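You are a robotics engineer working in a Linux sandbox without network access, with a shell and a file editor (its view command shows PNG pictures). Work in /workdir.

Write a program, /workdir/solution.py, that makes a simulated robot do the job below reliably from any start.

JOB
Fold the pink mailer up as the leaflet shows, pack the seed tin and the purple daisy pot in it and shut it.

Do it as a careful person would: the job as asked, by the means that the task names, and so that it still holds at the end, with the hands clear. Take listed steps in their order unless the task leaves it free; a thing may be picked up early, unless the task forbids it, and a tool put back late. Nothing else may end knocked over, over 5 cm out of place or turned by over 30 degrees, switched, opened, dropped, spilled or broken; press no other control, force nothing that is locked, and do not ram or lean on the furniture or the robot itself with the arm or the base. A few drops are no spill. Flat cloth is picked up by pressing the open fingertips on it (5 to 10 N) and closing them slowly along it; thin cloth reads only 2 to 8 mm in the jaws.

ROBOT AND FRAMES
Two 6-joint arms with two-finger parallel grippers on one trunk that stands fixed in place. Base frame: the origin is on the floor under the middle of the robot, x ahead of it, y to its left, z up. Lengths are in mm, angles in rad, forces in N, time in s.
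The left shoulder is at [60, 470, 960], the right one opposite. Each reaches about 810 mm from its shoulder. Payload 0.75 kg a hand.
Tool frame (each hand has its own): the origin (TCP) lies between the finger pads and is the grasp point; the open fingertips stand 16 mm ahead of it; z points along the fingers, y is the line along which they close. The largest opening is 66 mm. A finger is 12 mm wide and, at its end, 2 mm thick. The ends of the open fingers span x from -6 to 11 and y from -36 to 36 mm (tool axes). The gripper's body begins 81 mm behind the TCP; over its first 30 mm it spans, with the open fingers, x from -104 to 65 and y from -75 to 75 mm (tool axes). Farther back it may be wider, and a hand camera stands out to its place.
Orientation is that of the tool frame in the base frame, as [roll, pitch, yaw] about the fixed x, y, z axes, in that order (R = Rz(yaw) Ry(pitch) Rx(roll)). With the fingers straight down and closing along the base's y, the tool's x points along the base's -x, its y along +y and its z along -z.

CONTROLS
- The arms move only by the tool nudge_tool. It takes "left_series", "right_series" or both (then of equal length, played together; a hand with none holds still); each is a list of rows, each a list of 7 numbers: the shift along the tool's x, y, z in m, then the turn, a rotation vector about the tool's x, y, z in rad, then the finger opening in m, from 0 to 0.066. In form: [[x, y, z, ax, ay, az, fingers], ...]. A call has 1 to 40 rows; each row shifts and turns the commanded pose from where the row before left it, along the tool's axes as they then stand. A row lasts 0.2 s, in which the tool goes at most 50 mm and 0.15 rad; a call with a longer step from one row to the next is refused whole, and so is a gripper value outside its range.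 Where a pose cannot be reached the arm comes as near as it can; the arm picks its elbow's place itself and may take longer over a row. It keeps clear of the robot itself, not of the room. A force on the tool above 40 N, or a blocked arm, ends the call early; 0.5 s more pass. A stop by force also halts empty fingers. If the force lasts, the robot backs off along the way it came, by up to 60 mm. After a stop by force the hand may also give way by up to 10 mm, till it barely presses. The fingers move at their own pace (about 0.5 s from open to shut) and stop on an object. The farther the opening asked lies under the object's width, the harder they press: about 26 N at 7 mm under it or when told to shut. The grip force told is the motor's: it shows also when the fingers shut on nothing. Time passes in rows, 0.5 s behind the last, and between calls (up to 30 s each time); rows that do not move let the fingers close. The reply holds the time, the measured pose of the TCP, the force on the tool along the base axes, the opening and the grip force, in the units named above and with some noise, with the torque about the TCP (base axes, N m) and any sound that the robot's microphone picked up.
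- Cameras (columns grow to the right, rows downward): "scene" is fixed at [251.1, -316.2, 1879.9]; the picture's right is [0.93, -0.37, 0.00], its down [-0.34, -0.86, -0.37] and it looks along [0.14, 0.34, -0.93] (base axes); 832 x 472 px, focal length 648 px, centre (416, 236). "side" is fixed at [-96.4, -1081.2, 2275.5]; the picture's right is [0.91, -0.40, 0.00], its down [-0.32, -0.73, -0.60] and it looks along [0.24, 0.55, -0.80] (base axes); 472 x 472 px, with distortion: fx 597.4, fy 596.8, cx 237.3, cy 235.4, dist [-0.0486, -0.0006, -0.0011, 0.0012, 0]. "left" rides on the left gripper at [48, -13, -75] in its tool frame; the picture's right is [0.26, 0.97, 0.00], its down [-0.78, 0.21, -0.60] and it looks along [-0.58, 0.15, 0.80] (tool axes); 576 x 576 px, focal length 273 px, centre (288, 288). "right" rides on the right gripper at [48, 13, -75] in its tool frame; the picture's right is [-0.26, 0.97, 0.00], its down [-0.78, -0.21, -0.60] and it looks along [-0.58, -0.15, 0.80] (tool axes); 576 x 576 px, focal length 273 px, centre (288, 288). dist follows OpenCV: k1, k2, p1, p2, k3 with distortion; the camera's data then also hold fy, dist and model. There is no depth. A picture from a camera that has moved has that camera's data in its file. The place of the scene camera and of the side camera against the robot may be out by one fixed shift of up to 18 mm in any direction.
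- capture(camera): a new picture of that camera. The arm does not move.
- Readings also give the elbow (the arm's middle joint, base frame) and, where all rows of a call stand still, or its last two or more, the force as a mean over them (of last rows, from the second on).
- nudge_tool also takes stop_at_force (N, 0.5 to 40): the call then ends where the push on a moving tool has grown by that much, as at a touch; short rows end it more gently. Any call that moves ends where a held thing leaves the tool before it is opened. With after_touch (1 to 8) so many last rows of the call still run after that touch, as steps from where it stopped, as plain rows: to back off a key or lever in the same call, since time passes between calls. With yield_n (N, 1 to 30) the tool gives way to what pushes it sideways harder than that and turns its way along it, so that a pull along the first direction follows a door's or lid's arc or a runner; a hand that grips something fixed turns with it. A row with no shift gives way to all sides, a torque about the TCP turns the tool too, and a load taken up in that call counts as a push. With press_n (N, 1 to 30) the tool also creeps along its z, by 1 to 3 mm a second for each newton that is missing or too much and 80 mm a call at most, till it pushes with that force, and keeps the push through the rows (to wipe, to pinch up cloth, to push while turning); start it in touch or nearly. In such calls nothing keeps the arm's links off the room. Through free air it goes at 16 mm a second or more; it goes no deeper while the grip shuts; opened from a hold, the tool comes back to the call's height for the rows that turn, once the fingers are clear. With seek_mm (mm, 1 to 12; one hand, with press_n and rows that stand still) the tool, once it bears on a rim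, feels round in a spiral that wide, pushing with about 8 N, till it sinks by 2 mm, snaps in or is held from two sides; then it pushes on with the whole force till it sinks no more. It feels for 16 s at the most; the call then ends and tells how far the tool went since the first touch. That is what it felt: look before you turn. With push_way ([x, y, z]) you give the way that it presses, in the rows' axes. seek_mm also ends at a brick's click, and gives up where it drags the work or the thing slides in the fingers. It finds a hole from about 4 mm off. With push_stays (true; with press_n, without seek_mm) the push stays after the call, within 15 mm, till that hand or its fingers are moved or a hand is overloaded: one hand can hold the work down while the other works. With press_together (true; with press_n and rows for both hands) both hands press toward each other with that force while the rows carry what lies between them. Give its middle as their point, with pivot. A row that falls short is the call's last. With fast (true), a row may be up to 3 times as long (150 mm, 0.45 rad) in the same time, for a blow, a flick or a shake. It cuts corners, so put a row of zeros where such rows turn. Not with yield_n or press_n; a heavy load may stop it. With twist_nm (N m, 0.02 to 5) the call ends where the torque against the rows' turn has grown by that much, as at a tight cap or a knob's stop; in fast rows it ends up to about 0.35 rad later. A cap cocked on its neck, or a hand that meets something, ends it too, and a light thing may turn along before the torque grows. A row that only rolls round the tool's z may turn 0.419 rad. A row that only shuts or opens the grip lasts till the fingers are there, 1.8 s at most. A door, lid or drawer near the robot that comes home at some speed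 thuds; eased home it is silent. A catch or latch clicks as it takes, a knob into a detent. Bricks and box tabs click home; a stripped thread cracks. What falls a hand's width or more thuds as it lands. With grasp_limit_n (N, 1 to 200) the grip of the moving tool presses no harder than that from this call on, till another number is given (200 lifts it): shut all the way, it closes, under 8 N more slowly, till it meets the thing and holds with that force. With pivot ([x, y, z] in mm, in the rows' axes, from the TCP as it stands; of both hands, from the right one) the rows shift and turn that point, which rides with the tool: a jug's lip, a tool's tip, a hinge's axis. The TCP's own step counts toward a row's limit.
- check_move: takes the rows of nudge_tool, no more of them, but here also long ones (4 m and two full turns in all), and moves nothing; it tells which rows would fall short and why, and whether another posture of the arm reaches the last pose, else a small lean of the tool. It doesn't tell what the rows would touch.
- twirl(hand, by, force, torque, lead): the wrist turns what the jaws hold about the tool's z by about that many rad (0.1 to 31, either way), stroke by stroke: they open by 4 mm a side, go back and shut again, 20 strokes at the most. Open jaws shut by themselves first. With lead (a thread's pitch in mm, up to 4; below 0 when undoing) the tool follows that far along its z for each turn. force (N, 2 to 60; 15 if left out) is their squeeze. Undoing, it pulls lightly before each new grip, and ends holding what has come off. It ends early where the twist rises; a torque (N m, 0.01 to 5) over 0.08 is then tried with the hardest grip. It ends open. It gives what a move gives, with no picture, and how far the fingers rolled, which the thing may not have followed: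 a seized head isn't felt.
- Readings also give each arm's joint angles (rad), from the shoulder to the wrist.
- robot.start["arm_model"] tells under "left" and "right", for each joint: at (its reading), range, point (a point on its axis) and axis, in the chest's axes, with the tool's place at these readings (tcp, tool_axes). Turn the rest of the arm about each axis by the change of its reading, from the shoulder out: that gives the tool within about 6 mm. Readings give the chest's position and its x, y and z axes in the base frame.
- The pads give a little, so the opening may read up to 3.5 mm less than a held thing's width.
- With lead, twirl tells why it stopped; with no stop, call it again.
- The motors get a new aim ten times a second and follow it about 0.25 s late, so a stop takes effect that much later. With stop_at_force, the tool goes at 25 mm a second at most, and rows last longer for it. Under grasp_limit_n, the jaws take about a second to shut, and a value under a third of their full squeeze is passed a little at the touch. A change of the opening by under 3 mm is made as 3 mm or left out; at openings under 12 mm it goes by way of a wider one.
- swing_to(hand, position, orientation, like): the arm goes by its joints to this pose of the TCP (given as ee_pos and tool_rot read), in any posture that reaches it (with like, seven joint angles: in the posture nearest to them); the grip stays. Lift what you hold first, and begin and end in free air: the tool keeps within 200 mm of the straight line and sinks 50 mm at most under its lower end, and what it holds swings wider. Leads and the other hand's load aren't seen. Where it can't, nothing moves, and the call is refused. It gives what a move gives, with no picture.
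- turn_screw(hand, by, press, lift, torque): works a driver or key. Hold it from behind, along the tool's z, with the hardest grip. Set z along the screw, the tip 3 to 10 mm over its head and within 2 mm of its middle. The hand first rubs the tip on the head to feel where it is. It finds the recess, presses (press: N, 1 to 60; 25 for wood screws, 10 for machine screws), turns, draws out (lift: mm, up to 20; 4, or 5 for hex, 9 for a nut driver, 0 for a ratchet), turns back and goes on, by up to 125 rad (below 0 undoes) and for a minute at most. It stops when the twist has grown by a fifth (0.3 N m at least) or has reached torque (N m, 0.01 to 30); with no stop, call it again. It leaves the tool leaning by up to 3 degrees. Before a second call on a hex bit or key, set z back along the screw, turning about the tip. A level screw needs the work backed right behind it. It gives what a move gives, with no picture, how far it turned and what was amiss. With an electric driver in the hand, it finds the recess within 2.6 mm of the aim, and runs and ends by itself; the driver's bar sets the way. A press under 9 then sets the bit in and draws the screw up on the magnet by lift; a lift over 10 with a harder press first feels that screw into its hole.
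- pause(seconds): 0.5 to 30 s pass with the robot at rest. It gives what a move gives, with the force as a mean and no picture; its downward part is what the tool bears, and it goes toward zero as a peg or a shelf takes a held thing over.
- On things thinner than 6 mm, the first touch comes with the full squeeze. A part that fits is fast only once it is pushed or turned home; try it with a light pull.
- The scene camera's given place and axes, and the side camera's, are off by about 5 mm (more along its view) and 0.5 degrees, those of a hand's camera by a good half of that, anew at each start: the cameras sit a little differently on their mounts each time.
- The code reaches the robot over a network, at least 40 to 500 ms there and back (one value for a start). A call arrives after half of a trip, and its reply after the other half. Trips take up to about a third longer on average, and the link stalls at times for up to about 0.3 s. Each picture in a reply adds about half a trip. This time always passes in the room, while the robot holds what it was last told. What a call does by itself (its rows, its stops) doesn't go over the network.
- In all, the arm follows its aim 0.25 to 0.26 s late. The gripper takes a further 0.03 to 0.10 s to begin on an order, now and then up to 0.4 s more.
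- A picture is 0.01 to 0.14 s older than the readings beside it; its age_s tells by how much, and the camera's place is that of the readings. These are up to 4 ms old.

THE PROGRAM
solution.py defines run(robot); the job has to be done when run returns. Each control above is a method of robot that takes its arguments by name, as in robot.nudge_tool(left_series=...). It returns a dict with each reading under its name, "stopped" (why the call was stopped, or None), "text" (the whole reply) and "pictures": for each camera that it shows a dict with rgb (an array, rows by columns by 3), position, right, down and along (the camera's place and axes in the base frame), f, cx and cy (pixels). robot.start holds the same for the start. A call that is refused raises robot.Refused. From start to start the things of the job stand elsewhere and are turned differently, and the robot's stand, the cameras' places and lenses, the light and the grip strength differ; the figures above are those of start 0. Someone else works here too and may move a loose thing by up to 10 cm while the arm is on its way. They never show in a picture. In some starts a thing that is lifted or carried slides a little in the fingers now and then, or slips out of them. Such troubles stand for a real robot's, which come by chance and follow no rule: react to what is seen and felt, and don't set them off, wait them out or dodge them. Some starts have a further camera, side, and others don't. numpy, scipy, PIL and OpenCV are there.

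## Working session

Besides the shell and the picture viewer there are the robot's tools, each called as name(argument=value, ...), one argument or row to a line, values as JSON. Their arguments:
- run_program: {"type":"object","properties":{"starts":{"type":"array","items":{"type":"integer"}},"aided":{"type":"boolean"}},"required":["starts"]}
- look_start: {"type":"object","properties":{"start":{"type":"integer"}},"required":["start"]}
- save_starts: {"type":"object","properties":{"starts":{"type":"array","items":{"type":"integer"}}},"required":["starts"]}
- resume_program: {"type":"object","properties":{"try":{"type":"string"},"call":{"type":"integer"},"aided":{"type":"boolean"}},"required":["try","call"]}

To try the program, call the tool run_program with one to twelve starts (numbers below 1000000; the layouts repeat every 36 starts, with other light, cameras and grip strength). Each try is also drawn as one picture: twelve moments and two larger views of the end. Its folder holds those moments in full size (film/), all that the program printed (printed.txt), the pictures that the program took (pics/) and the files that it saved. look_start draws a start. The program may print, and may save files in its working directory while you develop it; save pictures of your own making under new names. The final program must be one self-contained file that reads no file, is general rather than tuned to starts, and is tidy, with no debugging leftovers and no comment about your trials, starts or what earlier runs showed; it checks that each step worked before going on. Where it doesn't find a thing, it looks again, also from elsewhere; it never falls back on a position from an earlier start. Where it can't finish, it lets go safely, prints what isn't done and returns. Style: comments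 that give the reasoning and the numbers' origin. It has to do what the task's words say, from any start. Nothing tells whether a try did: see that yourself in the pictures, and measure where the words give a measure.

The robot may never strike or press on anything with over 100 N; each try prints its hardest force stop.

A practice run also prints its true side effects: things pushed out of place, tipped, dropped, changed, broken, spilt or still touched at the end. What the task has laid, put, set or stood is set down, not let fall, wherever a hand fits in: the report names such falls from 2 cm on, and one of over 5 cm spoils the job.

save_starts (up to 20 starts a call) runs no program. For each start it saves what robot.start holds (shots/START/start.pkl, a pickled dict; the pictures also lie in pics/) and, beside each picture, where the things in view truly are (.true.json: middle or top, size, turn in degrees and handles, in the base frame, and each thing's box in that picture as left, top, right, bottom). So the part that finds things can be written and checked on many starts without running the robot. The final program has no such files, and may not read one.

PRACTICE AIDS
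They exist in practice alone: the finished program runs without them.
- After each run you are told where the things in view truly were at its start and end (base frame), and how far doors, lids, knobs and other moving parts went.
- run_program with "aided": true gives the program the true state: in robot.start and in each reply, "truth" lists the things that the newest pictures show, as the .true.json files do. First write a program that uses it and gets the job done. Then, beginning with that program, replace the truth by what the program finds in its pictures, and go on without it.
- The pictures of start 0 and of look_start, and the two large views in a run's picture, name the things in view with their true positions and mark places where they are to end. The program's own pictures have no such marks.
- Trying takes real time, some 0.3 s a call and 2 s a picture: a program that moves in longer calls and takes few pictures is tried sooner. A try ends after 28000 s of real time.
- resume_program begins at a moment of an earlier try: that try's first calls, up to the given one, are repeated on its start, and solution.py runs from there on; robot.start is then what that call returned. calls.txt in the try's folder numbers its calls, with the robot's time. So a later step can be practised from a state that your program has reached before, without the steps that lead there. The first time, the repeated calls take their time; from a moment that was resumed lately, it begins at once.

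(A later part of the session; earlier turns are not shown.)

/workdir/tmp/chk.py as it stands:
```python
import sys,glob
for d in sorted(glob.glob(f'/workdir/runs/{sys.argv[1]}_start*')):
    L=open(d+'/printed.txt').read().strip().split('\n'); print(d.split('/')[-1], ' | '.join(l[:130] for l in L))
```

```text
truly, at the end (base frame, mm): pink mailer middle [383.0, 7.0, 741.0], turned -93.0 degrees; seed tin middle [381.0, -12.0, 752.0], turned 97.0 degrees; pink mailer inside top [387.0, 7.0, 743.0], turned -93.0 degrees; purple daisy pot middle [402.0, 33.0, 761.0], turned -126.0 degrees; pink mailer right wall top middle [379.0, -73.0, 806.0], turned to 93.4 degrees (shut 90.0, open 0.0); pink mailer left wall top middle [387.0, 87.0, 806.0], turned to 93.0 degrees (shut 90.0, open 0.0); pink mailer right outer wall middle [379.0, -77.0, 774.0], turned to 89.6 degrees (shut 90.0, open 0.0); pink mailer left outer wall middle [387.0, 90.0, 774.0], turned to 89.6 degrees (shut 90.0, open 0.0); pink mailer right back ear middle [408.0, -75.0, 772.0], turned to 89.5 degrees (shut 90.0, open 0.0); pink mailer right lid wing middle [381.0, -64.0, 780.0], turned to 92.2 degrees (shut 90.0, open 0.0); pink mailer right inner wall middle [379.0, -70.0, 774.0], turned to 85.9 degrees (shut 90.0, open 0.0); pink mailer left lid wing middle [388.0, 77.0, 780.0], turned to 93.6 degrees (shut 90.0, open 0.0); pink mailer left inner wall middle [387.0, 83.0, 774.0], turned to 86.3 degrees (shut 90.0, open 0.0); pink mailer left back ear middle [416.0, 85.0, 772.0], turned to 89.8 degrees (shut 90.0, open 0.0); pink mailer left front ear middle [356.0, 88.0, 773.0], turned to 89.7 degrees (shut 90.0, open 0.0); pink mailer right front ear middle [349.0, -72.0, 773.0], turned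 to 89.7 degrees (shut 90.0, open 0.0)
truly, parts that move: pink mailer left front ear turns from 90 (shut) to 0 (open) degrees: -0 at the start, -11.7 to 172 on the way, 89.7 at the end; pink mailer front wall turns from 90 (shut) to 0 (open) degrees: 0 at the start, 0 to 143.4 on the way, 89.2 at the end; pink mailer left outer wall turns from 90 (shut) to 0 (open) degrees: -0 at the start, -0 to 90.5 on the way, 89.6 at the end; pink mailer left wall top turns from 90 (shut) to 0 (open) degrees: 0 at the start, 0 to 94.5 on the way, 93 at the end; pink mailer left inner wall turns from 90 (shut) to 0 (open) degrees: 0 at the start, 0 to 110.1 on the way, 86.3 at the end; pink mailer right front ear turns from 90 (shut) to 0 (open) degrees: -0 at the start, -12 to 172 on the way, 89.7 at the end; pink mailer left back ear turns from 90 (shut) to 0 (open) degrees: 0 at the start, -18.6 to 172 on the way, 89.8 at the end; pink mailer back wall turns from 90 (shut) to 0 (open) degrees: -0 at the start, -0 to 150.1 on the way, 90.3 at the end
The mailer is folded, packed and shut.

start 1094: the program ran to its end; ended at 1283 s after 755 calls; force stops 0; side effects: none; picture: runs/085_start1094/film.png
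truly, at the start (base frame, mm): pink mailer middle [328.0, 94.0, 741.0], turned -126.0 degrees; seed tin middle [320.0, -174.0, 749.0], turned 6.0 degrees; pink mailer inside top [331.0, 91.0, 743.0], turned -126.0 degrees; purple daisy pot middle [490.0, -187.0, 758.0], turned 74.0 degrees; pink mailer front wall middle [258.0, 144.0, 741.0], turned to 0.0 degrees (shut 90.0, open 0.0); pink mailer left outer wall middle [396.0, 188.0, 741.0], turned to -0.0 degrees (shut 90.0, open 0.0); pink mailer left front ear middle [320.0, 228.0, 741.0], turned to -0.0 degrees (shut 90.0, open 0.0); pink mailer left wall top middle [417.0, 217.0, 741.0], turned to 0.0 degrees (shut 90.0, open 0.0); pink mailer back wall middle [398.0, 43.0, 741.0], turned to -0.0 degrees (shut 90.0, open 0.0); pink mailer left back ear middle [458.0, 128.0, 741.0], turned to 0.0 degrees (shut 90.0, open 0.0); pink mailer left inner wall middle [438.0, 245.0, 741.0], turned to 0.0 degrees (shut 90.0, open 0.0); pink mailer right front ear middle [198.0, 60.0, 741.0], turned to -0.0 degrees (shut 90.0, open 0.0); pink mailer right back ear middle [336.0, -40.0, 741.0], turned to 0.0 degrees (shut 90.0, open 0.0); pink mailer right outer wall middle [260.0, 0.0, 741.0], turned to -0.0 degrees (shut 90.0, open 0.0); pink mailer right lid wing middle [410.0, -85.0, 741.0], turned to 0.0 degrees (shut 90.0, open 0.0); pink mailer right inner wall middle [218.0, -58.0, 741.0], turned to 0.0 degrees (shut 90.0, open 0.0)
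truly, at the end (base frame, mm): pink mailer middle [382.0, 6.0, 741.0], turned -89.0 degrees; seed tin middle [378.0, -13.0, 752.0], turned -23.0 degrees; pink mailer inside top [386.0, 6.0, 743.0], turned -89.0 degrees; purple daisy pot middle [401.0, 35.0, 761.0], turned 82.0 degrees; pink mailer left wall top middle [381.0, 86.0, 806.0], turned to 93.0 degrees (shut 90.0, open 0.0); pink mailer right wall top middle [384.0, -74.0, 806.0], turned to 92.9 degrees (shut 90.0, open 0.0); pink mailer left outer wall middle [381.0, 90.0, 774.0], turned to 89.6 degrees (shut 90.0, open 0.0); pink mailer right outer wall middle [384.0, -77.0, 774.0], turned to 89.6 degrees (shut 90.0, open 0.0); pink mailer left lid wing middle [383.0, 78.0, 780.0], turned to 91.4 degrees (shut 90.0, open 0.0); pink mailer left back ear middle [411.0, 86.0, 772.0], turned to 90.0 degrees (shut 90.0, open 0.0); pink mailer right lid wing middle [385.0, -65.0, 780.0], turned to 93.2 degrees (shut 90.0, open 0.0); pink mailer left inner wall middle [381.0, 82.0, 774.0], turned to 86.3 degrees (shut 90.0, open 0.0); pink mailer right inner wall middle [384.0, -70.0, 774.0], turned to 86.4 degrees (shut 90.0, open 0.0); pink mailer right back ear middle [413.0, -74.0, 772.0], turned to 89.6 degrees (shut 90.0, open 0.0); pink mailer right front ear middle [353.0, -74.0, 773.0], turned to 90.0 degrees (shut 90.0, open 0.0); pink mailer left front ear middle [351.0, 86.0, 773.0], turned to 90.0 degrees (shut 90.0, open 0.0)
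truly, parts that move: pink mailer front wall turns from 90 (shut) to 0 (open) degrees: 0 at the start, 0 to 143.2 on the way, 89.2 at the end; pink mailer left outer wall turns from 90 (shut) to 0 (open) degrees: -0 at the start, -0.5 to 90.7 on the way, 89.6 at the end; pink mailer left front ear turns from 90 (shut) to 0 (open) degrees: -0 at the start, -10.8 to 172 on the way, 90 at the end; pink mailer left wall top turns from 90 (shut) to 0 (open) degrees: 0 at the start, 0 to 95.3 on the way, 93 at the end; pink mailer back wall turns from 90 (shut) to 0 (open) degrees: -0 at the start, -0 to 150.8 on the way, 90.1 at the end; pink mailer left back ear turns from 90 (shut) to 0 (open) degrees: 0 at the start, -19.4 to 172 on the way, 90 at the end; pink mailer left inner wall turns from 90 (shut) to 0 (open) degrees: 0 at the start, 0 to 100.6 on the way, 86.3 at the end; pink mailer right front ear turns from 90 (shut) to 0 (open) degrees: -0 at the start, -11.3 to 172 on the way, 90 at the end
The mailer is folded, packed and shut.

start 1097: the program ran to its end; ended at 1166 s after 672 calls; force stops 0; side effects: none; picture: runs/085_start1097/film.png
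truly, at the start (base frame, mm): pink mailer middle [406.0, 120.0, 741.0], turned -63.0 degrees; seed tin middle [353.0, -92.0, 749.0], turned 126.0 degrees; pink mailer inside top [410.0, 122.0, 743.0], turned -63.0 degrees; purple daisy pot middle [446.0, -182.0, 758.0], turned -42.0 degrees; pink mailer left outer wall middle [354.0, 224.0, 741.0], turned to -0.0 degrees (shut 90.0, open 0.0); pink mailer left wall top middle [338.0, 256.0, 741.0], turned to 0.0 degrees (shut 90.0, open 0.0); pink mailer left back ear middle [435.0, 251.0, 741.0], turned to 0.0 degrees (shut 90.0, open 0.0); pink mailer right front ear middle [377.0, -11.0, 741.0], turned to -0.0 degrees (shut 90.0, open 0.0); pink mailer left front ear middle [283.0, 175.0, 741.0], turned to -0.0 degrees (shut 90.0, open 0.0); pink mailer back wall middle [484.0, 160.0, 741.0], turned to -0.0 degrees (shut 90.0, open 0.0); pink mailer left inner wall middle [322.0, 287.0, 741.0], turned to 0.0 degrees (shut 90.0, open 0.0); pink mailer front wall middle [329.0, 82.0, 741.0], turned to 0.0 degrees (shut 90.0, open 0.0); pink mailer right inner wall middle [491.0, -46.0, 741.0], turned to 0.0 degrees (shut 90.0, open 0.0); pink mailer left lid wing middle [516.0, 283.0, 741.0], turned to 0.0 degrees (shut 90.0, open 0.0); pink mailer right wall top middle [475.0, -15.0, 741.0], turned to 0.0 degrees (shut 90.0, open 0.0); pink mailer right outer wall middle [459.0, 17.0, 741.0], turned to -0.0 degrees (shut 90.0, open 0.0)
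truly, at the end (base frame, mm): pink mailer middle [388.0, 6.0, 741.0], turned -93.0 degrees; seed tin middle [386.0, -9.0, 752.0], turned 116.0 degrees; pink mailer inside top [392.0, 6.0, 743.0], turned -93.0 degrees; purple daisy pot middle [408.0, 36.0, 761.0], turned -35.0 degrees; pink mailer right wall top middle [384.0, -74.0, 807.0], turned to 81.4 degrees (shut 90.0, open 0.0); pink mailer left wall top middle [391.0, 86.0, 806.0], turned to 91.8 degrees (shut 90.0, open 0.0); pink mailer right outer wall middle [384.0, -77.0, 774.0], turned to 89.6 degrees (shut 90.0, open 0.0); pink mailer right lid wing middle [386.0, -65.0, 780.0], turned to 91.4 degrees (shut 90.0, open 0.0); pink mailer right back ear middle [413.0, -75.0, 772.0], turned to 89.5 degrees (shut 90.0, open 0.0); pink mailer right inner wall middle [384.0, -70.0, 776.0], turned to 97.9 degrees (shut 90.0, open 0.0); pink mailer left outer wall middle [391.0, 89.0, 774.0], turned to 89.6 degrees (shut 90.0, open 0.0); pink mailer left lid wing middle [392.0, 77.0, 780.0], turned to 93.1 degrees (shut 90.0, open 0.0); pink mailer left inner wall middle [391.0, 82.0, 774.0], turned to 87.6 degrees (shut 90.0, open 0.0); pink mailer left back ear middle [421.0, 85.0, 772.0], turned to 89.9 degrees (shut 90.0, open 0.0); pink mailer right front ear middle [354.0, -72.0, 773.0], turned to 89.9 degrees (shut 90.0, open 0.0); pink mailer left front ear middle [361.0, 87.0, 773.0], turned to 90.0 degrees (shut 90.0, open 0.0)
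truly, parts that move: pink mailer left outer wall turns from 90 (shut) to 0 (open) degrees: -0 at the start, -0.4 to 90.8 on the way, 89.6 at the end; pink mailer left wall top turns from 90 (shut) to 0 (open) degrees: 0 at the start, 0 to 92.9 on the way, 91.8 at the end; pink mailer left back ear turns from 90 (shut) to 0 (open) degrees: 0 at the start, -16.4 to 172 on the way, 89.9 at the end; pink mailer right front ear turns from 90 (shut) to 0 (open) degrees: -0 at the start, -8.8 to 172 on the way, 89.9 at the end; pink mailer left front ear turns from 90 (shut) to 0 (open) degrees: -0 at the start, -8.2 to 172 on the way, 90 at the end; pink mailer back wall turns from 90 (shut) to 0 (open) degrees: -0 at the start, -0 to 149 on the way, 90.2 at the end; pink mailer left inner wall turns from 90 (shut) to 0 (open) degrees: 0 at the start, 0 to 109.7 on the way, 87.6 at the end; pink mailer front wall turns from 90 (shut) to 0 (open) degrees: 0 at the start, 0 to 141.9 on the way, 89.2 at the end
trying again to pack the seed tin: something holds up the right hand
The mailer is folded, packed and shut.

start 1100: the program ran to its end; ended at 1324 s after 645 calls; force stops 0; side effects: none; picture: runs/085_start1100/film.png
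truly, at the start (base frame, mm): pink mailer middle [261.0, 69.0, 741.0], turned -101.0 degrees; seed tin middle [403.0, -190.0, 749.0], turned -171.0 degrees; pink mailer inside top [265.0, 68.0, 743.0], turned -101.0 degrees; purple daisy pot middle [408.0, -107.0, 758.0], turned -78.0 degrees; pink mailer left back ear middle [365.0, 154.0, 741.0], turned to 0.0 degrees (shut 90.0, open 0.0); pink mailer left outer wall middle [284.0, 182.0, 741.0], turned to -0.0 degrees (shut 90.0, open 0.0); pink mailer left wall top middle [290.0, 218.0, 741.0], turned to 0.0 degrees (shut 90.0, open 0.0); pink mailer back wall middle [346.0, 52.0, 741.0], turned to -0.0 degrees (shut 90.0, open 0.0); pink mailer left inner wall middle [297.0, 252.0, 741.0], turned to 0.0 degrees (shut 90.0, open 0.0); pink mailer left lid wing middle [448.0, 130.0, 741.0], turned to 0.0 degrees (shut 90.0, open 0.0); pink mailer left front ear middle [198.0, 187.0, 741.0], turned to -0.0 degrees (shut 90.0, open 0.0); pink mailer lid middle [429.0, 35.0, 741.0], turned to -0.0 degrees (shut 90.0, open 0.0); pink mailer front wall middle [177.0, 85.0, 741.0], turned to 0.0 degrees (shut 90.0, open 0.0); pink mailer right inner wall middle [225.0, -115.0, 741.0], turned to 0.0 degrees (shut 90.0, open 0.0); pink mailer right wall top middle [232.0, -81.0, 741.0], turned to 0.0 degrees (shut 90.0, open 0.0); pink mailer right back ear middle [325.0, -50.0, 741.0], turned to 0.0 degrees (shut 90.0, open 0.0)
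truly, at the end (base frame, mm): pink mailer middle [387.0, 13.0, 741.0], turned -92.0 degrees; seed tin middle [384.0, -4.0, 752.0], turned 172.0 degrees; pink mailer inside top [391.0, 13.0, 743.0], turned -92.0 degrees; purple daisy pot middle [402.0, 39.0, 761.0], turned -64.0 degrees; pink mailer right wall top middle [385.0, -67.0, 806.0], turned to 92.9 degrees (shut 90.0, open 0.0); pink mailer left wall top middle [390.0, 94.0, 806.0], turned to 93.4 degrees (shut 90.0, open 0.0); pink mailer left outer wall middle [390.0, 97.0, 774.0], turned to 89.6 degrees (shut 90.0, open 0.0); pink mailer right outer wall middle [385.0, -70.0, 774.0], turned to 89.6 degrees (shut 90.0, open 0.0); pink mailer right back ear middle [414.0, -68.0, 772.0], turned to 89.5 degrees (shut 90.0, open 0.0); pink mailer right lid wing middle [386.0, -57.0, 780.0], turned to 93.3 degrees (shut 90.0, open 0.0); pink mailer left lid wing middle [391.0, 84.0, 780.0], turned to 94.4 degrees (shut 90.0, open 0.0); pink mailer right inner wall middle [385.0, -63.0, 774.0], turned to 86.4 degrees (shut 90.0, open 0.0); pink mailer left inner wall middle [390.0, 90.0, 774.0], turned to 85.9 degrees (shut 90.0, open 0.0); pink mailer left back ear middle [419.0, 92.0, 772.0], turned to 89.9 degrees (shut 90.0, open 0.0); pink mailer left front ear middle [359.0, 94.0, 773.0], turned to 89.7 degrees (shut 90.0, open 0.0); pink mailer right front ear middle [354.0, -65.0, 773.0], turned to 89.9 degrees (shut 90.0, open 0.0)
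truly, parts that move: pink mailer left back ear turns from 90 (shut) to 0 (open) degrees: 0 at the start, -14.9 to 172 on the way, 89.9 at the end; pink mailer left outer wall turns from 90 (shut) to 0 (open) degrees: -0 at the start, -0.2 to 90.5 on the way, 89.6 at the end; pink mailer left wall top turns from 90 (shut) to 0 (open) degrees: 0 at the start, 0 to 94.8 on the way, 93.4 at the end; pink mailer back wall turns from 90 (shut) to 0 (open) degrees: -0 at the start, -0 to 147.9 on the way, 90.2 at the end; pink mailer left inner wall turns from 90 (shut) to 0 (open) degrees: 0 at the start, 0 to 110.4 on the way, 85.9 at the end; pink mailer left lid wing turns from 90 (shut) to 0 (open) degrees: 0 at the start, -6.4 to 172 on the way, 94.4 at the end; pink mailer left front ear turns from 90 (shut) to 0 (open) degrees: -0 at the start, -8.4 to 172 on the way, 89.7 at the end; pink mailer lid turns from 90 (shut) to 0 (open) degrees: -0 at the start, -8.9 to 91.4 on the way, 91.4 at the end
The mailer is folded, packed and shut.

start 1103: the program ran to its end; ended at 1215 s after 640 calls; force stops 0; side effects: none; picture: runs/085_start1103/film.png
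truly, at the start (base frame, mm): pink mailer middle [269.0, 154.0, 741.0], turned -112.0 degrees; seed tin middle [335.0, -85.0, 749.0], turned -164.0 degrees; pink mailer inside top [273.0, 152.0, 743.0], turned -112.0 degrees; purple daisy pot middle [467.0, -119.0, 758.0], turned 121.0 degrees; pink mailer left back ear middle [386.0, 219.0, 741.0], turned to 0.0 degrees (shut 90.0, open 0.0); pink mailer back wall middle [350.0, 122.0, 741.0], turned to -0.0 degrees (shut 90.0, open 0.0); pink mailer left outer wall middle [312.0, 261.0, 741.0], turned to -0.0 degrees (shut 90.0, open 0.0); pink mailer left lid wing middle [464.0, 180.0, 741.0], turned to 0.0 degrees (shut 90.0, open 0.0); pink mailer left wall top middle [325.0, 295.0, 741.0], turned to 0.0 degrees (shut 90.0, open 0.0); pink mailer lid middle [429.0, 91.0, 741.0], turned to -0.0 degrees (shut 90.0, open 0.0); pink mailer right lid wing middle [393.0, 1.0, 741.0], turned to 0.0 degrees (shut 90.0, open 0.0); pink mailer left inner wall middle [338.0, 328.0, 741.0], turned to 0.0 degrees (shut 90.0, open 0.0); pink mailer right back ear middle [310.0, 26.0, 741.0], turned to 0.0 degrees (shut 90.0, open 0.0); pink mailer left front ear middle [228.0, 281.0, 741.0], turned to -0.0 degrees (shut 90.0, open 0.0); pink mailer right inner wall middle [200.0, -21.0, 741.0], turned to 0.0 degrees (shut 90.0, open 0.0); pink mailer right wall top middle [213.0, 12.0, 741.0], turned to 0.0 degrees (shut 90.0, open 0.0)
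truly, at the end (base frame, mm): pink mailer middle [384.0, 26.0, 741.0], turned -89.0 degrees; seed tin middle [382.0, 13.0, 752.0], turned -174.0 degrees; pink mailer inside top [388.0, 26.0, 743.0], turned -89.0 degrees; purple daisy pot middle [402.0, 59.0, 761.0], turned 130.0 degrees; pink mailer left wall top middle [383.0, 106.0, 806.0], turned to 93.0 degrees (shut 90.0, open 0.0); pink mailer right wall top middle [385.0, -54.0, 806.0], turned to 93.1 degrees (shut 90.0, open 0.0); pink mailer left outer wall middle [383.0, 110.0, 774.0], turned to 89.6 degrees (shut 90.0, open 0.0); pink mailer right outer wall middle [385.0, -57.0, 774.0], turned to 89.6 degrees (shut 90.0, open 0.0); pink mailer left lid wing middle [384.0, 97.0, 780.0], turned to 93.2 degrees (shut 90.0, open 0.0); pink mailer left back ear middle [412.0, 107.0, 772.0], turned to 89.5 degrees (shut 90.0, open 0.0); pink mailer left inner wall middle [383.0, 103.0, 774.0], turned to 86.4 degrees (shut 90.0, open 0.0); pink mailer right lid wing middle [387.0, -44.0, 780.0], turned to 94.1 degrees (shut 90.0, open 0.0); pink mailer right back ear middle [415.0, -53.0, 772.0], turned to 89.5 degrees (shut 90.0, open 0.0); pink mailer right inner wall middle [385.0, -50.0, 774.0], turned to 86.2 degrees (shut 90.0, open 0.0); pink mailer left front ear middle [352.0, 106.0, 773.0], turned to 89.6 degrees (shut 90.0, open 0.0); pink mailer lid middle [384.0, 26.0, 804.0], turned to 91.3 degrees (shut 90.0, open 0.0)
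truly, parts that move: pink mailer left back ear turns from 90 (shut) to 0 (open) degrees: 0 at the start, -18.1 to 172 on the way, 89.5 at the end; pink mailer back wall turns from 90 (shut) to 0 (open) degrees: -0 at the start, -0 to 149.7 on the way, 90.4 at the end; pink mailer left outer wall turns from 90 (shut) to 0 (open) degrees: -0 at the start, -0 to 90.5 on the way, 89.6 at the end; pink mailer left lid wing turns from 90 (shut) to 0 (open) degrees: 0 at the start, -4 to 172 on the way, 93.2 at the end; pink mailer left wall top turns from 90 (shut) to 0 (open) degrees: 0 at the start, 0 to 97.1 on the way, 93 at the end; pink mailer lid turns from 90 (shut) to 0 (open) degrees: -0 at the start, -8.5 to 91.4 on the way, 91.3 at the end; pink mailer right lid wing turns from 90 (shut) to 0 (open) degrees: 0 at the start, 0 to 172 on the way, 94.1 at the end; pink mailer left inner wall turns from 90 (shut) to 0 (open) degrees: 0 at the start, 0 to 109.6 on the way, 86.4 at the end
The mailer is folded, packed and shut.

start 1106: the program ran to its end; ended at 1391 s after 643 calls; force stops 0; side effects: none; picture: runs/085_start1106/film.png
truly, at the start (base frame, mm): pink mailer middle [300.0, 93.0, 741.0], turned -73.0 degrees; seed tin middle [495.0, -41.0, 749.0], turned -87.0 degrees; pink mailer inside top [304.0, 94.0, 743.0], turned -73.0 degrees; purple daisy pot middle [446.0, -139.0, 758.0], turned -116.0 degrees; pink mailer right inner wall middle [355.0, -86.0, 741.0], turned to 0.0 degrees (shut 90.0, open 0.0); pink mailer right wall top middle [345.0, -52.0, 741.0], turned to 0.0 degrees (shut 90.0, open 0.0); pink mailer right outer wall middle [334.0, -18.0, 741.0], turned to -0.0 degrees (shut 90.0, open 0.0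); pink mailer right front ear middle [249.0, -31.0, 741.0], turned to -0.0 degrees (shut 90.0, open 0.0); pink mailer back wall middle [383.0, 118.0, 741.0], turned to -0.0 degrees (shut 90.0, open 0.0); pink mailer left back ear middle [351.0, 217.0, 741.0], turned to 0.0 degrees (shut 90.0, open 0.0); pink mailer right back ear middle [412.0, 19.0, 741.0], turned to 0.0 degrees (shut 90.0, open 0.0); pink mailer left outer wall middle [266.0, 204.0, 741.0], turned to -0.0 degrees (shut 90.0, open 0.0); pink mailer left wall top middle [256.0, 238.0, 741.0], turned to 0.0 degrees (shut 90.0, open 0.0); pink mailer front wall middle [218.0, 68.0, 741.0], turned to -0.0 degrees (shut 90.0, open 0.0); pink mailer lid middle [464.0, 143.0, 741.0], turned to -0.0 degrees (shut 90.0, open 0.0); pink mailer left front ear middle [189.0, 167.0, 741.0], turned to -0.0 degrees (shut 90.0, open 0.0)
truly, at the end (base frame, mm): pink mailer middle [387.0, 12.0, 741.0], turned -91.0 degrees; seed tin middle [385.0, -5.0, 752.0], turned -99.0 degrees; pink mailer inside top [391.0, 11.0, 743.0], turned -91.0 degrees; purple daisy pot middle [408.0, 38.0, 761.0], turned -110.0 degrees; pink mailer right wall top middle [385.0, -69.0, 806.0], turned to 91.9 degrees (shut 90.0, open 0.0); pink mailer left wall top middle [389.0, 92.0, 806.0], turned to 93.1 degrees (shut 90.0, open 0.0); pink mailer right outer wall middle [385.0, -72.0, 774.0], turned to 89.6 degrees (shut 90.0, open 0.0); pink mailer right lid wing middle [386.0, -59.0, 780.0], turned to 92.6 degrees (shut 90.0, open 0.0); pink mailer right back ear middle [414.0, -69.0, 772.0], turned to 89.7 degrees (shut 90.0, open 0.0); pink mailer left outer wall middle [389.0, 95.0, 774.0], turned to 89.6 degrees (shut 90.0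, open 0.0); pink mailer right inner wall middle [385.0, -65.0, 774.0], turned to 87.5 degrees (shut 90.0, open 0.0); pink mailer right front ear middle [354.0, -68.0, 773.0], turned to 89.5 degrees (shut 90.0, open 0.0); pink mailer left lid wing middle [390.0, 82.0, 780.0], turned to 94.2 degrees (shut 90.0, open 0.0); pink mailer left back ear middle [418.0, 91.0, 772.0], turned to 89.7 degrees (shut 90.0, open 0.0); pink mailer left inner wall middle [389.0, 88.0, 774.0], turned to 86.2 degrees (shut 90.0, open 0.0); pink mailer left front ear middle [358.0, 92.0, 773.0], turned to 89.7 degrees (shut 90.0, open 0.0)
truly, parts that move: pink mailer right inner wall turns from 90 (shut) to 0 (open) degrees: 0 at the start, 0 to 109.4 on the way, 87.5 at the end; pink mailer right wall top turns from 90 (shut) to 0 (open) degrees: 0 at the start, 0 to 99 on the way, 91.9 at the end; pink mailer right outer wall turns from 90 (shut) to 0 (open) degrees: -0 at the start, -0.6 to 90.6 on the way, 89.6 at the end; pink mailer right front ear turns from 90 (shut) to 0 (open) degrees: -0 at the start, -10.6 to 172 on the way, 89.5 at the end; pink mailer back wall turns from 90 (shut) to 0 (open) degrees: -0 at the start, -0 to 149.4 on the way, 91.2 at the end; pink mailer left back ear turns from 90 (shut) to 0 (open) degrees: 0 at the start, -17.4 to 172 on the way, 89.7 at the end; pink mailer right back ear turns from 90 (shut) to 0 (open) degrees: 0 at the start, -28.6 to 172 on the way, 89.7 at the end; pink mailer left outer wall turns from 90 (shut) to 0 (open) degrees: -0 at the start, -0.3 to 90.5 on the way, 89.6 at the end
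The mailer is folded, packed and shut.

start 1109: the program ran to its end; ended at 1217 s after 651 calls; force stops 0; side effects: none; picture: runs/085_start1109/film.png
truly, at the start (base frame, mm): pink mailer middle [345.0, 100.0, 741.0], turned -112.0 degrees; seed tin middle [284.0, -217.0, 749.0], turned -140.0 degrees; pink mailer inside top [348.0, 98.0, 743.0], turned -112.0 degrees; purple daisy pot middle [400.0, -142.0, 758.0], turned 119.0 degrees; pink mailer front wall middle [265.0, 131.0, 741.0], turned to 0.0 degrees (shut 90.0, open 0.0); pink mailer left outer wall middle [387.0, 208.0, 741.0], turned to -0.0 degrees (shut 90.0, open 0.0); pink mailer left front ear middle [304.0, 227.0, 741.0], turned to -0.0 degrees (shut 90.0, open 0.0); pink mailer back wall middle [425.0, 68.0, 741.0], turned to -0.0 degrees (shut 90.0, open 0.0); pink mailer left wall top middle [401.0, 241.0, 741.0], turned to 0.0 degrees (shut 90.0, open 0.0); pink mailer left back ear middle [462.0, 165.0, 741.0], turned to 0.0 degrees (shut 90.0, open 0.0); pink mailer right front ear middle [227.0, 34.0, 741.0], turned to -0.0 degrees (shut 90.0, open 0.0); pink mailer right outer wall middle [302.0, -8.0, 741.0], turned to -0.0 degrees (shut 90.0, open 0.0); pink mailer left inner wall middle [414.0, 274.0, 741.0], turned to 0.0 degrees (shut 90.0, open 0.0); pink mailer right back ear middle [386.0, -28.0, 741.0], turned to 0.0 degrees (shut 90.0, open 0.0); pink mailer right wall top middle [289.0, -42.0, 741.0], turned to 0.0 degrees (shut 90.0, open 0.0); pink mailer lid middle [504.0, 37.0, 741.0], turned to -0.0 degrees (shut 90.0, open 0.0)
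truly, at the end (base frame, mm): pink mailer middle [389.0, 22.0, 741.0], turned -92.0 degrees; seed tin middle [385.0, 4.0, 752.0], turned -152.0 degrees; pink mailer inside top [393.0, 22.0, 743.0], turned -92.0 degrees; purple daisy pot middle [410.0, 51.0, 761.0], turned 123.0 degrees; pink mailer right wall top middle [386.0, -58.0, 806.0], turned to 93.0 degrees (shut 90.0, open 0.0); pink mailer left wall top middle [393.0, 102.0, 806.0], turned to 93.2 degrees (shut 90.0, open 0.0); pink mailer right outer wall middle [386.0, -62.0, 774.0], turned to 89.6 degrees (shut 90.0, open 0.0); pink mailer left outer wall middle [393.0, 105.0, 774.0], turned to 89.6 degrees (shut 90.0, open 0.0); pink mailer right back ear middle [415.0, -60.0, 772.0], turned to 89.5 degrees (shut 90.0, open 0.0); pink mailer right lid wing middle [387.0, -50.0, 780.0], turned to 91.9 degrees (shut 90.0, open 0.0); pink mailer left lid wing middle [394.0, 93.0, 780.0], turned to 92.0 degrees (shut 90.0, open 0.0); pink mailer right inner wall middle [386.0, -55.0, 774.0], turned to 86.4 degrees (shut 90.0, open 0.0); pink mailer left inner wall middle [392.0, 98.0, 774.0], turned to 86.2 degrees (shut 90.0, open 0.0); pink mailer left back ear middle [422.0, 100.0, 772.0], turned to 89.5 degrees (shut 90.0, open 0.0); pink mailer left front ear middle [362.0, 103.0, 773.0], turned to 89.7 degrees (shut 90.0, open 0.0); pink mailer right front ear middle [355.0, -57.0, 773.0], turned to 89.5 degrees (shut 90.0, open 0.0)
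truly, parts that move: pink mailer front wall turns from 90 (shut) to 0 (open) degrees: 0 at the start, 0 to 143.1 on the way, 89.2 at the end; pink mailer left outer wall turns from 90 (shut) to 0 (open) degrees: -0 at the start, -0 to 90.9 on the way, 89.6 at the end; pink mailer left front ear turns from 90 (shut) to 0 (open) degrees: -0 at the start, -10.6 to 172 on the way, 89.7 at the end; pink mailer back wall turns from 90 (shut) to 0 (open) degrees: -0 at the start, -0 to 146.9 on the way, 90.3 at the end; pink mailer left wall top turns from 90 (shut) to 0 (open) degrees: 0 at the start, 0 to 94.3 on the way, 93.2 at the end; pink mailer left back ear turns from 90 (shut) to 0 (open) degrees: 0 at the start, -13 to 172 on the way, 89.5 at the end; pink mailer right front ear turns from 90 (shut) to 0 (open) degrees: -0 at the start, -11.1 to 172 on the way, 89.5 at the end; pink mailer right outer wall turns from 90 (shut) to 0 (open) degrees: -0 at the start, -2.4 to 90.4 on the way, 89.6 at the end
trying again to pack the seed tin: something holds up the left hand
The mailer is folded, packed and shut.
```

```bash
cd /workdir; md5sum solution.py; ls runs/085_start1069; echo ---; cat runs/085_start1069/printed.txt | tail -20 | cut -c1-200; echo ---; tail -8 runs/085_start1069/calls.txt; ls -la --time-style=full-iso runs/085_start1069/pics | tail -3 | cut -c24-; ls -la --time-style=full-iso runs/085_start1069/film.png runs/085_start1078/film.png runs/085_start1069/solution.py | cut -c24-; python3 tmp/chk.py 085; free -m | head -2; nproc; df -h /workdir | tail -1
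```

```text
4ef7489ff54d9b2b8212a1e50b837531  solution.py
calls.txt
film
film.png
pics
printed.txt
solution.py
---
---
54 127.0 s capture
55 127.5 s capture
56 127.9 s capture
57 128.3 s capture
58 128.8 s capture
59 132.1 s nudge_tool
60 132.3 s capture
61 132.7 s capture
t 499783 1970-01-01 00:00:00.000000000 +0000 078_right.png
t    195 1970-01-01 00:00:00.000000000 +0000 079_right.json
t 496542 1970-01-01 00:00:00.000000000 +0000 079_right.png
t 1550251 1970-01-01 00:00:00.000000000 +0000 runs/085_start1069/film.png
t  109919 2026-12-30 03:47:00.057643314 +0000 runs/085_start1069/solution.py
t 1347097 1970-01-01 00:00:00.000000000 +0000 runs/085_start1078/film.png
085_start1069 
085_start1078 trying again to pack the seed tin: the seed tin is not in the jaws | The mailer is folded, packed and shut.
085_start1082 The mailer is folded, packed and shut.
085_start1085 The mailer is folded, packed and shut.
085_start1088 The mailer is folded, packed and shut.
085_start1091 The mailer is folded, packed and shut.
085_start1094 The mailer is folded, packed and shut.
085_start1097 trying again to pack the seed tin: something holds up the right hand | The mailer is folded, packed and shut.
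085_start1100 The mailer is folded, packed and shut.
085_start1103 The mailer is folded, packed and shut.
085_start1106 The mailer is folded, packed and shut.
085_start1109 trying again to pack the seed tin: something holds up the left hand | The mailer is folded, packed and shut.
               total        used        free      shared  buff/cache   available
Mem:            3984         319        3727          13         123        3664
2
/dev/vda        252G   16G   66G  19% /
```

```bash
cd /workdir; md5sum solution.py tmp/final_c.py; ls runs/085_start1069; ls runs/085_start1069/pics | tail -30; tail -15 runs/085_start1069/calls.txt; cat runs/085_start1069/printed.txt
```

```text
4ef7489ff54d9b2b8212a1e50b837531  solution.py
4ef7489ff54d9b2b8212a1e50b837531  tmp/final_c.py
calls.txt
film
film.png
pics
printed.txt
solution.py
032_right.json
032_right.png
035_right.json
035_right.png
037_right.json
037_right.png
041_right.json
041_right.png
043_right.json
043_right.png
046_scene.json
046_scene.png
070_scene.json
070_scene.png
071_left.json
071_left.png
072_right.json
072_right.png
073_right.json
073_right.png
074_right.json
074_right.png
075_scene.json
075_scene.png
076_right.json
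076_right.png
078_right.json
078_right.png
079_right.json
079_right.png
47 116.1 s nudge_tool
48 117.4 s nudge_tool
49 118.9 s nudge_tool
50 122.8 s nudge_tool
51 126.0 s nudge_tool
52 126.2 s capture
53 126.6 s capture
54 127.0 s capture
55 127.5 s capture
56 127.9 s capture
57 128.3 s capture
58 128.8 s capture
59 132.1 s nudge_tool
60 132.3 s capture
61 132.7 s capture
```

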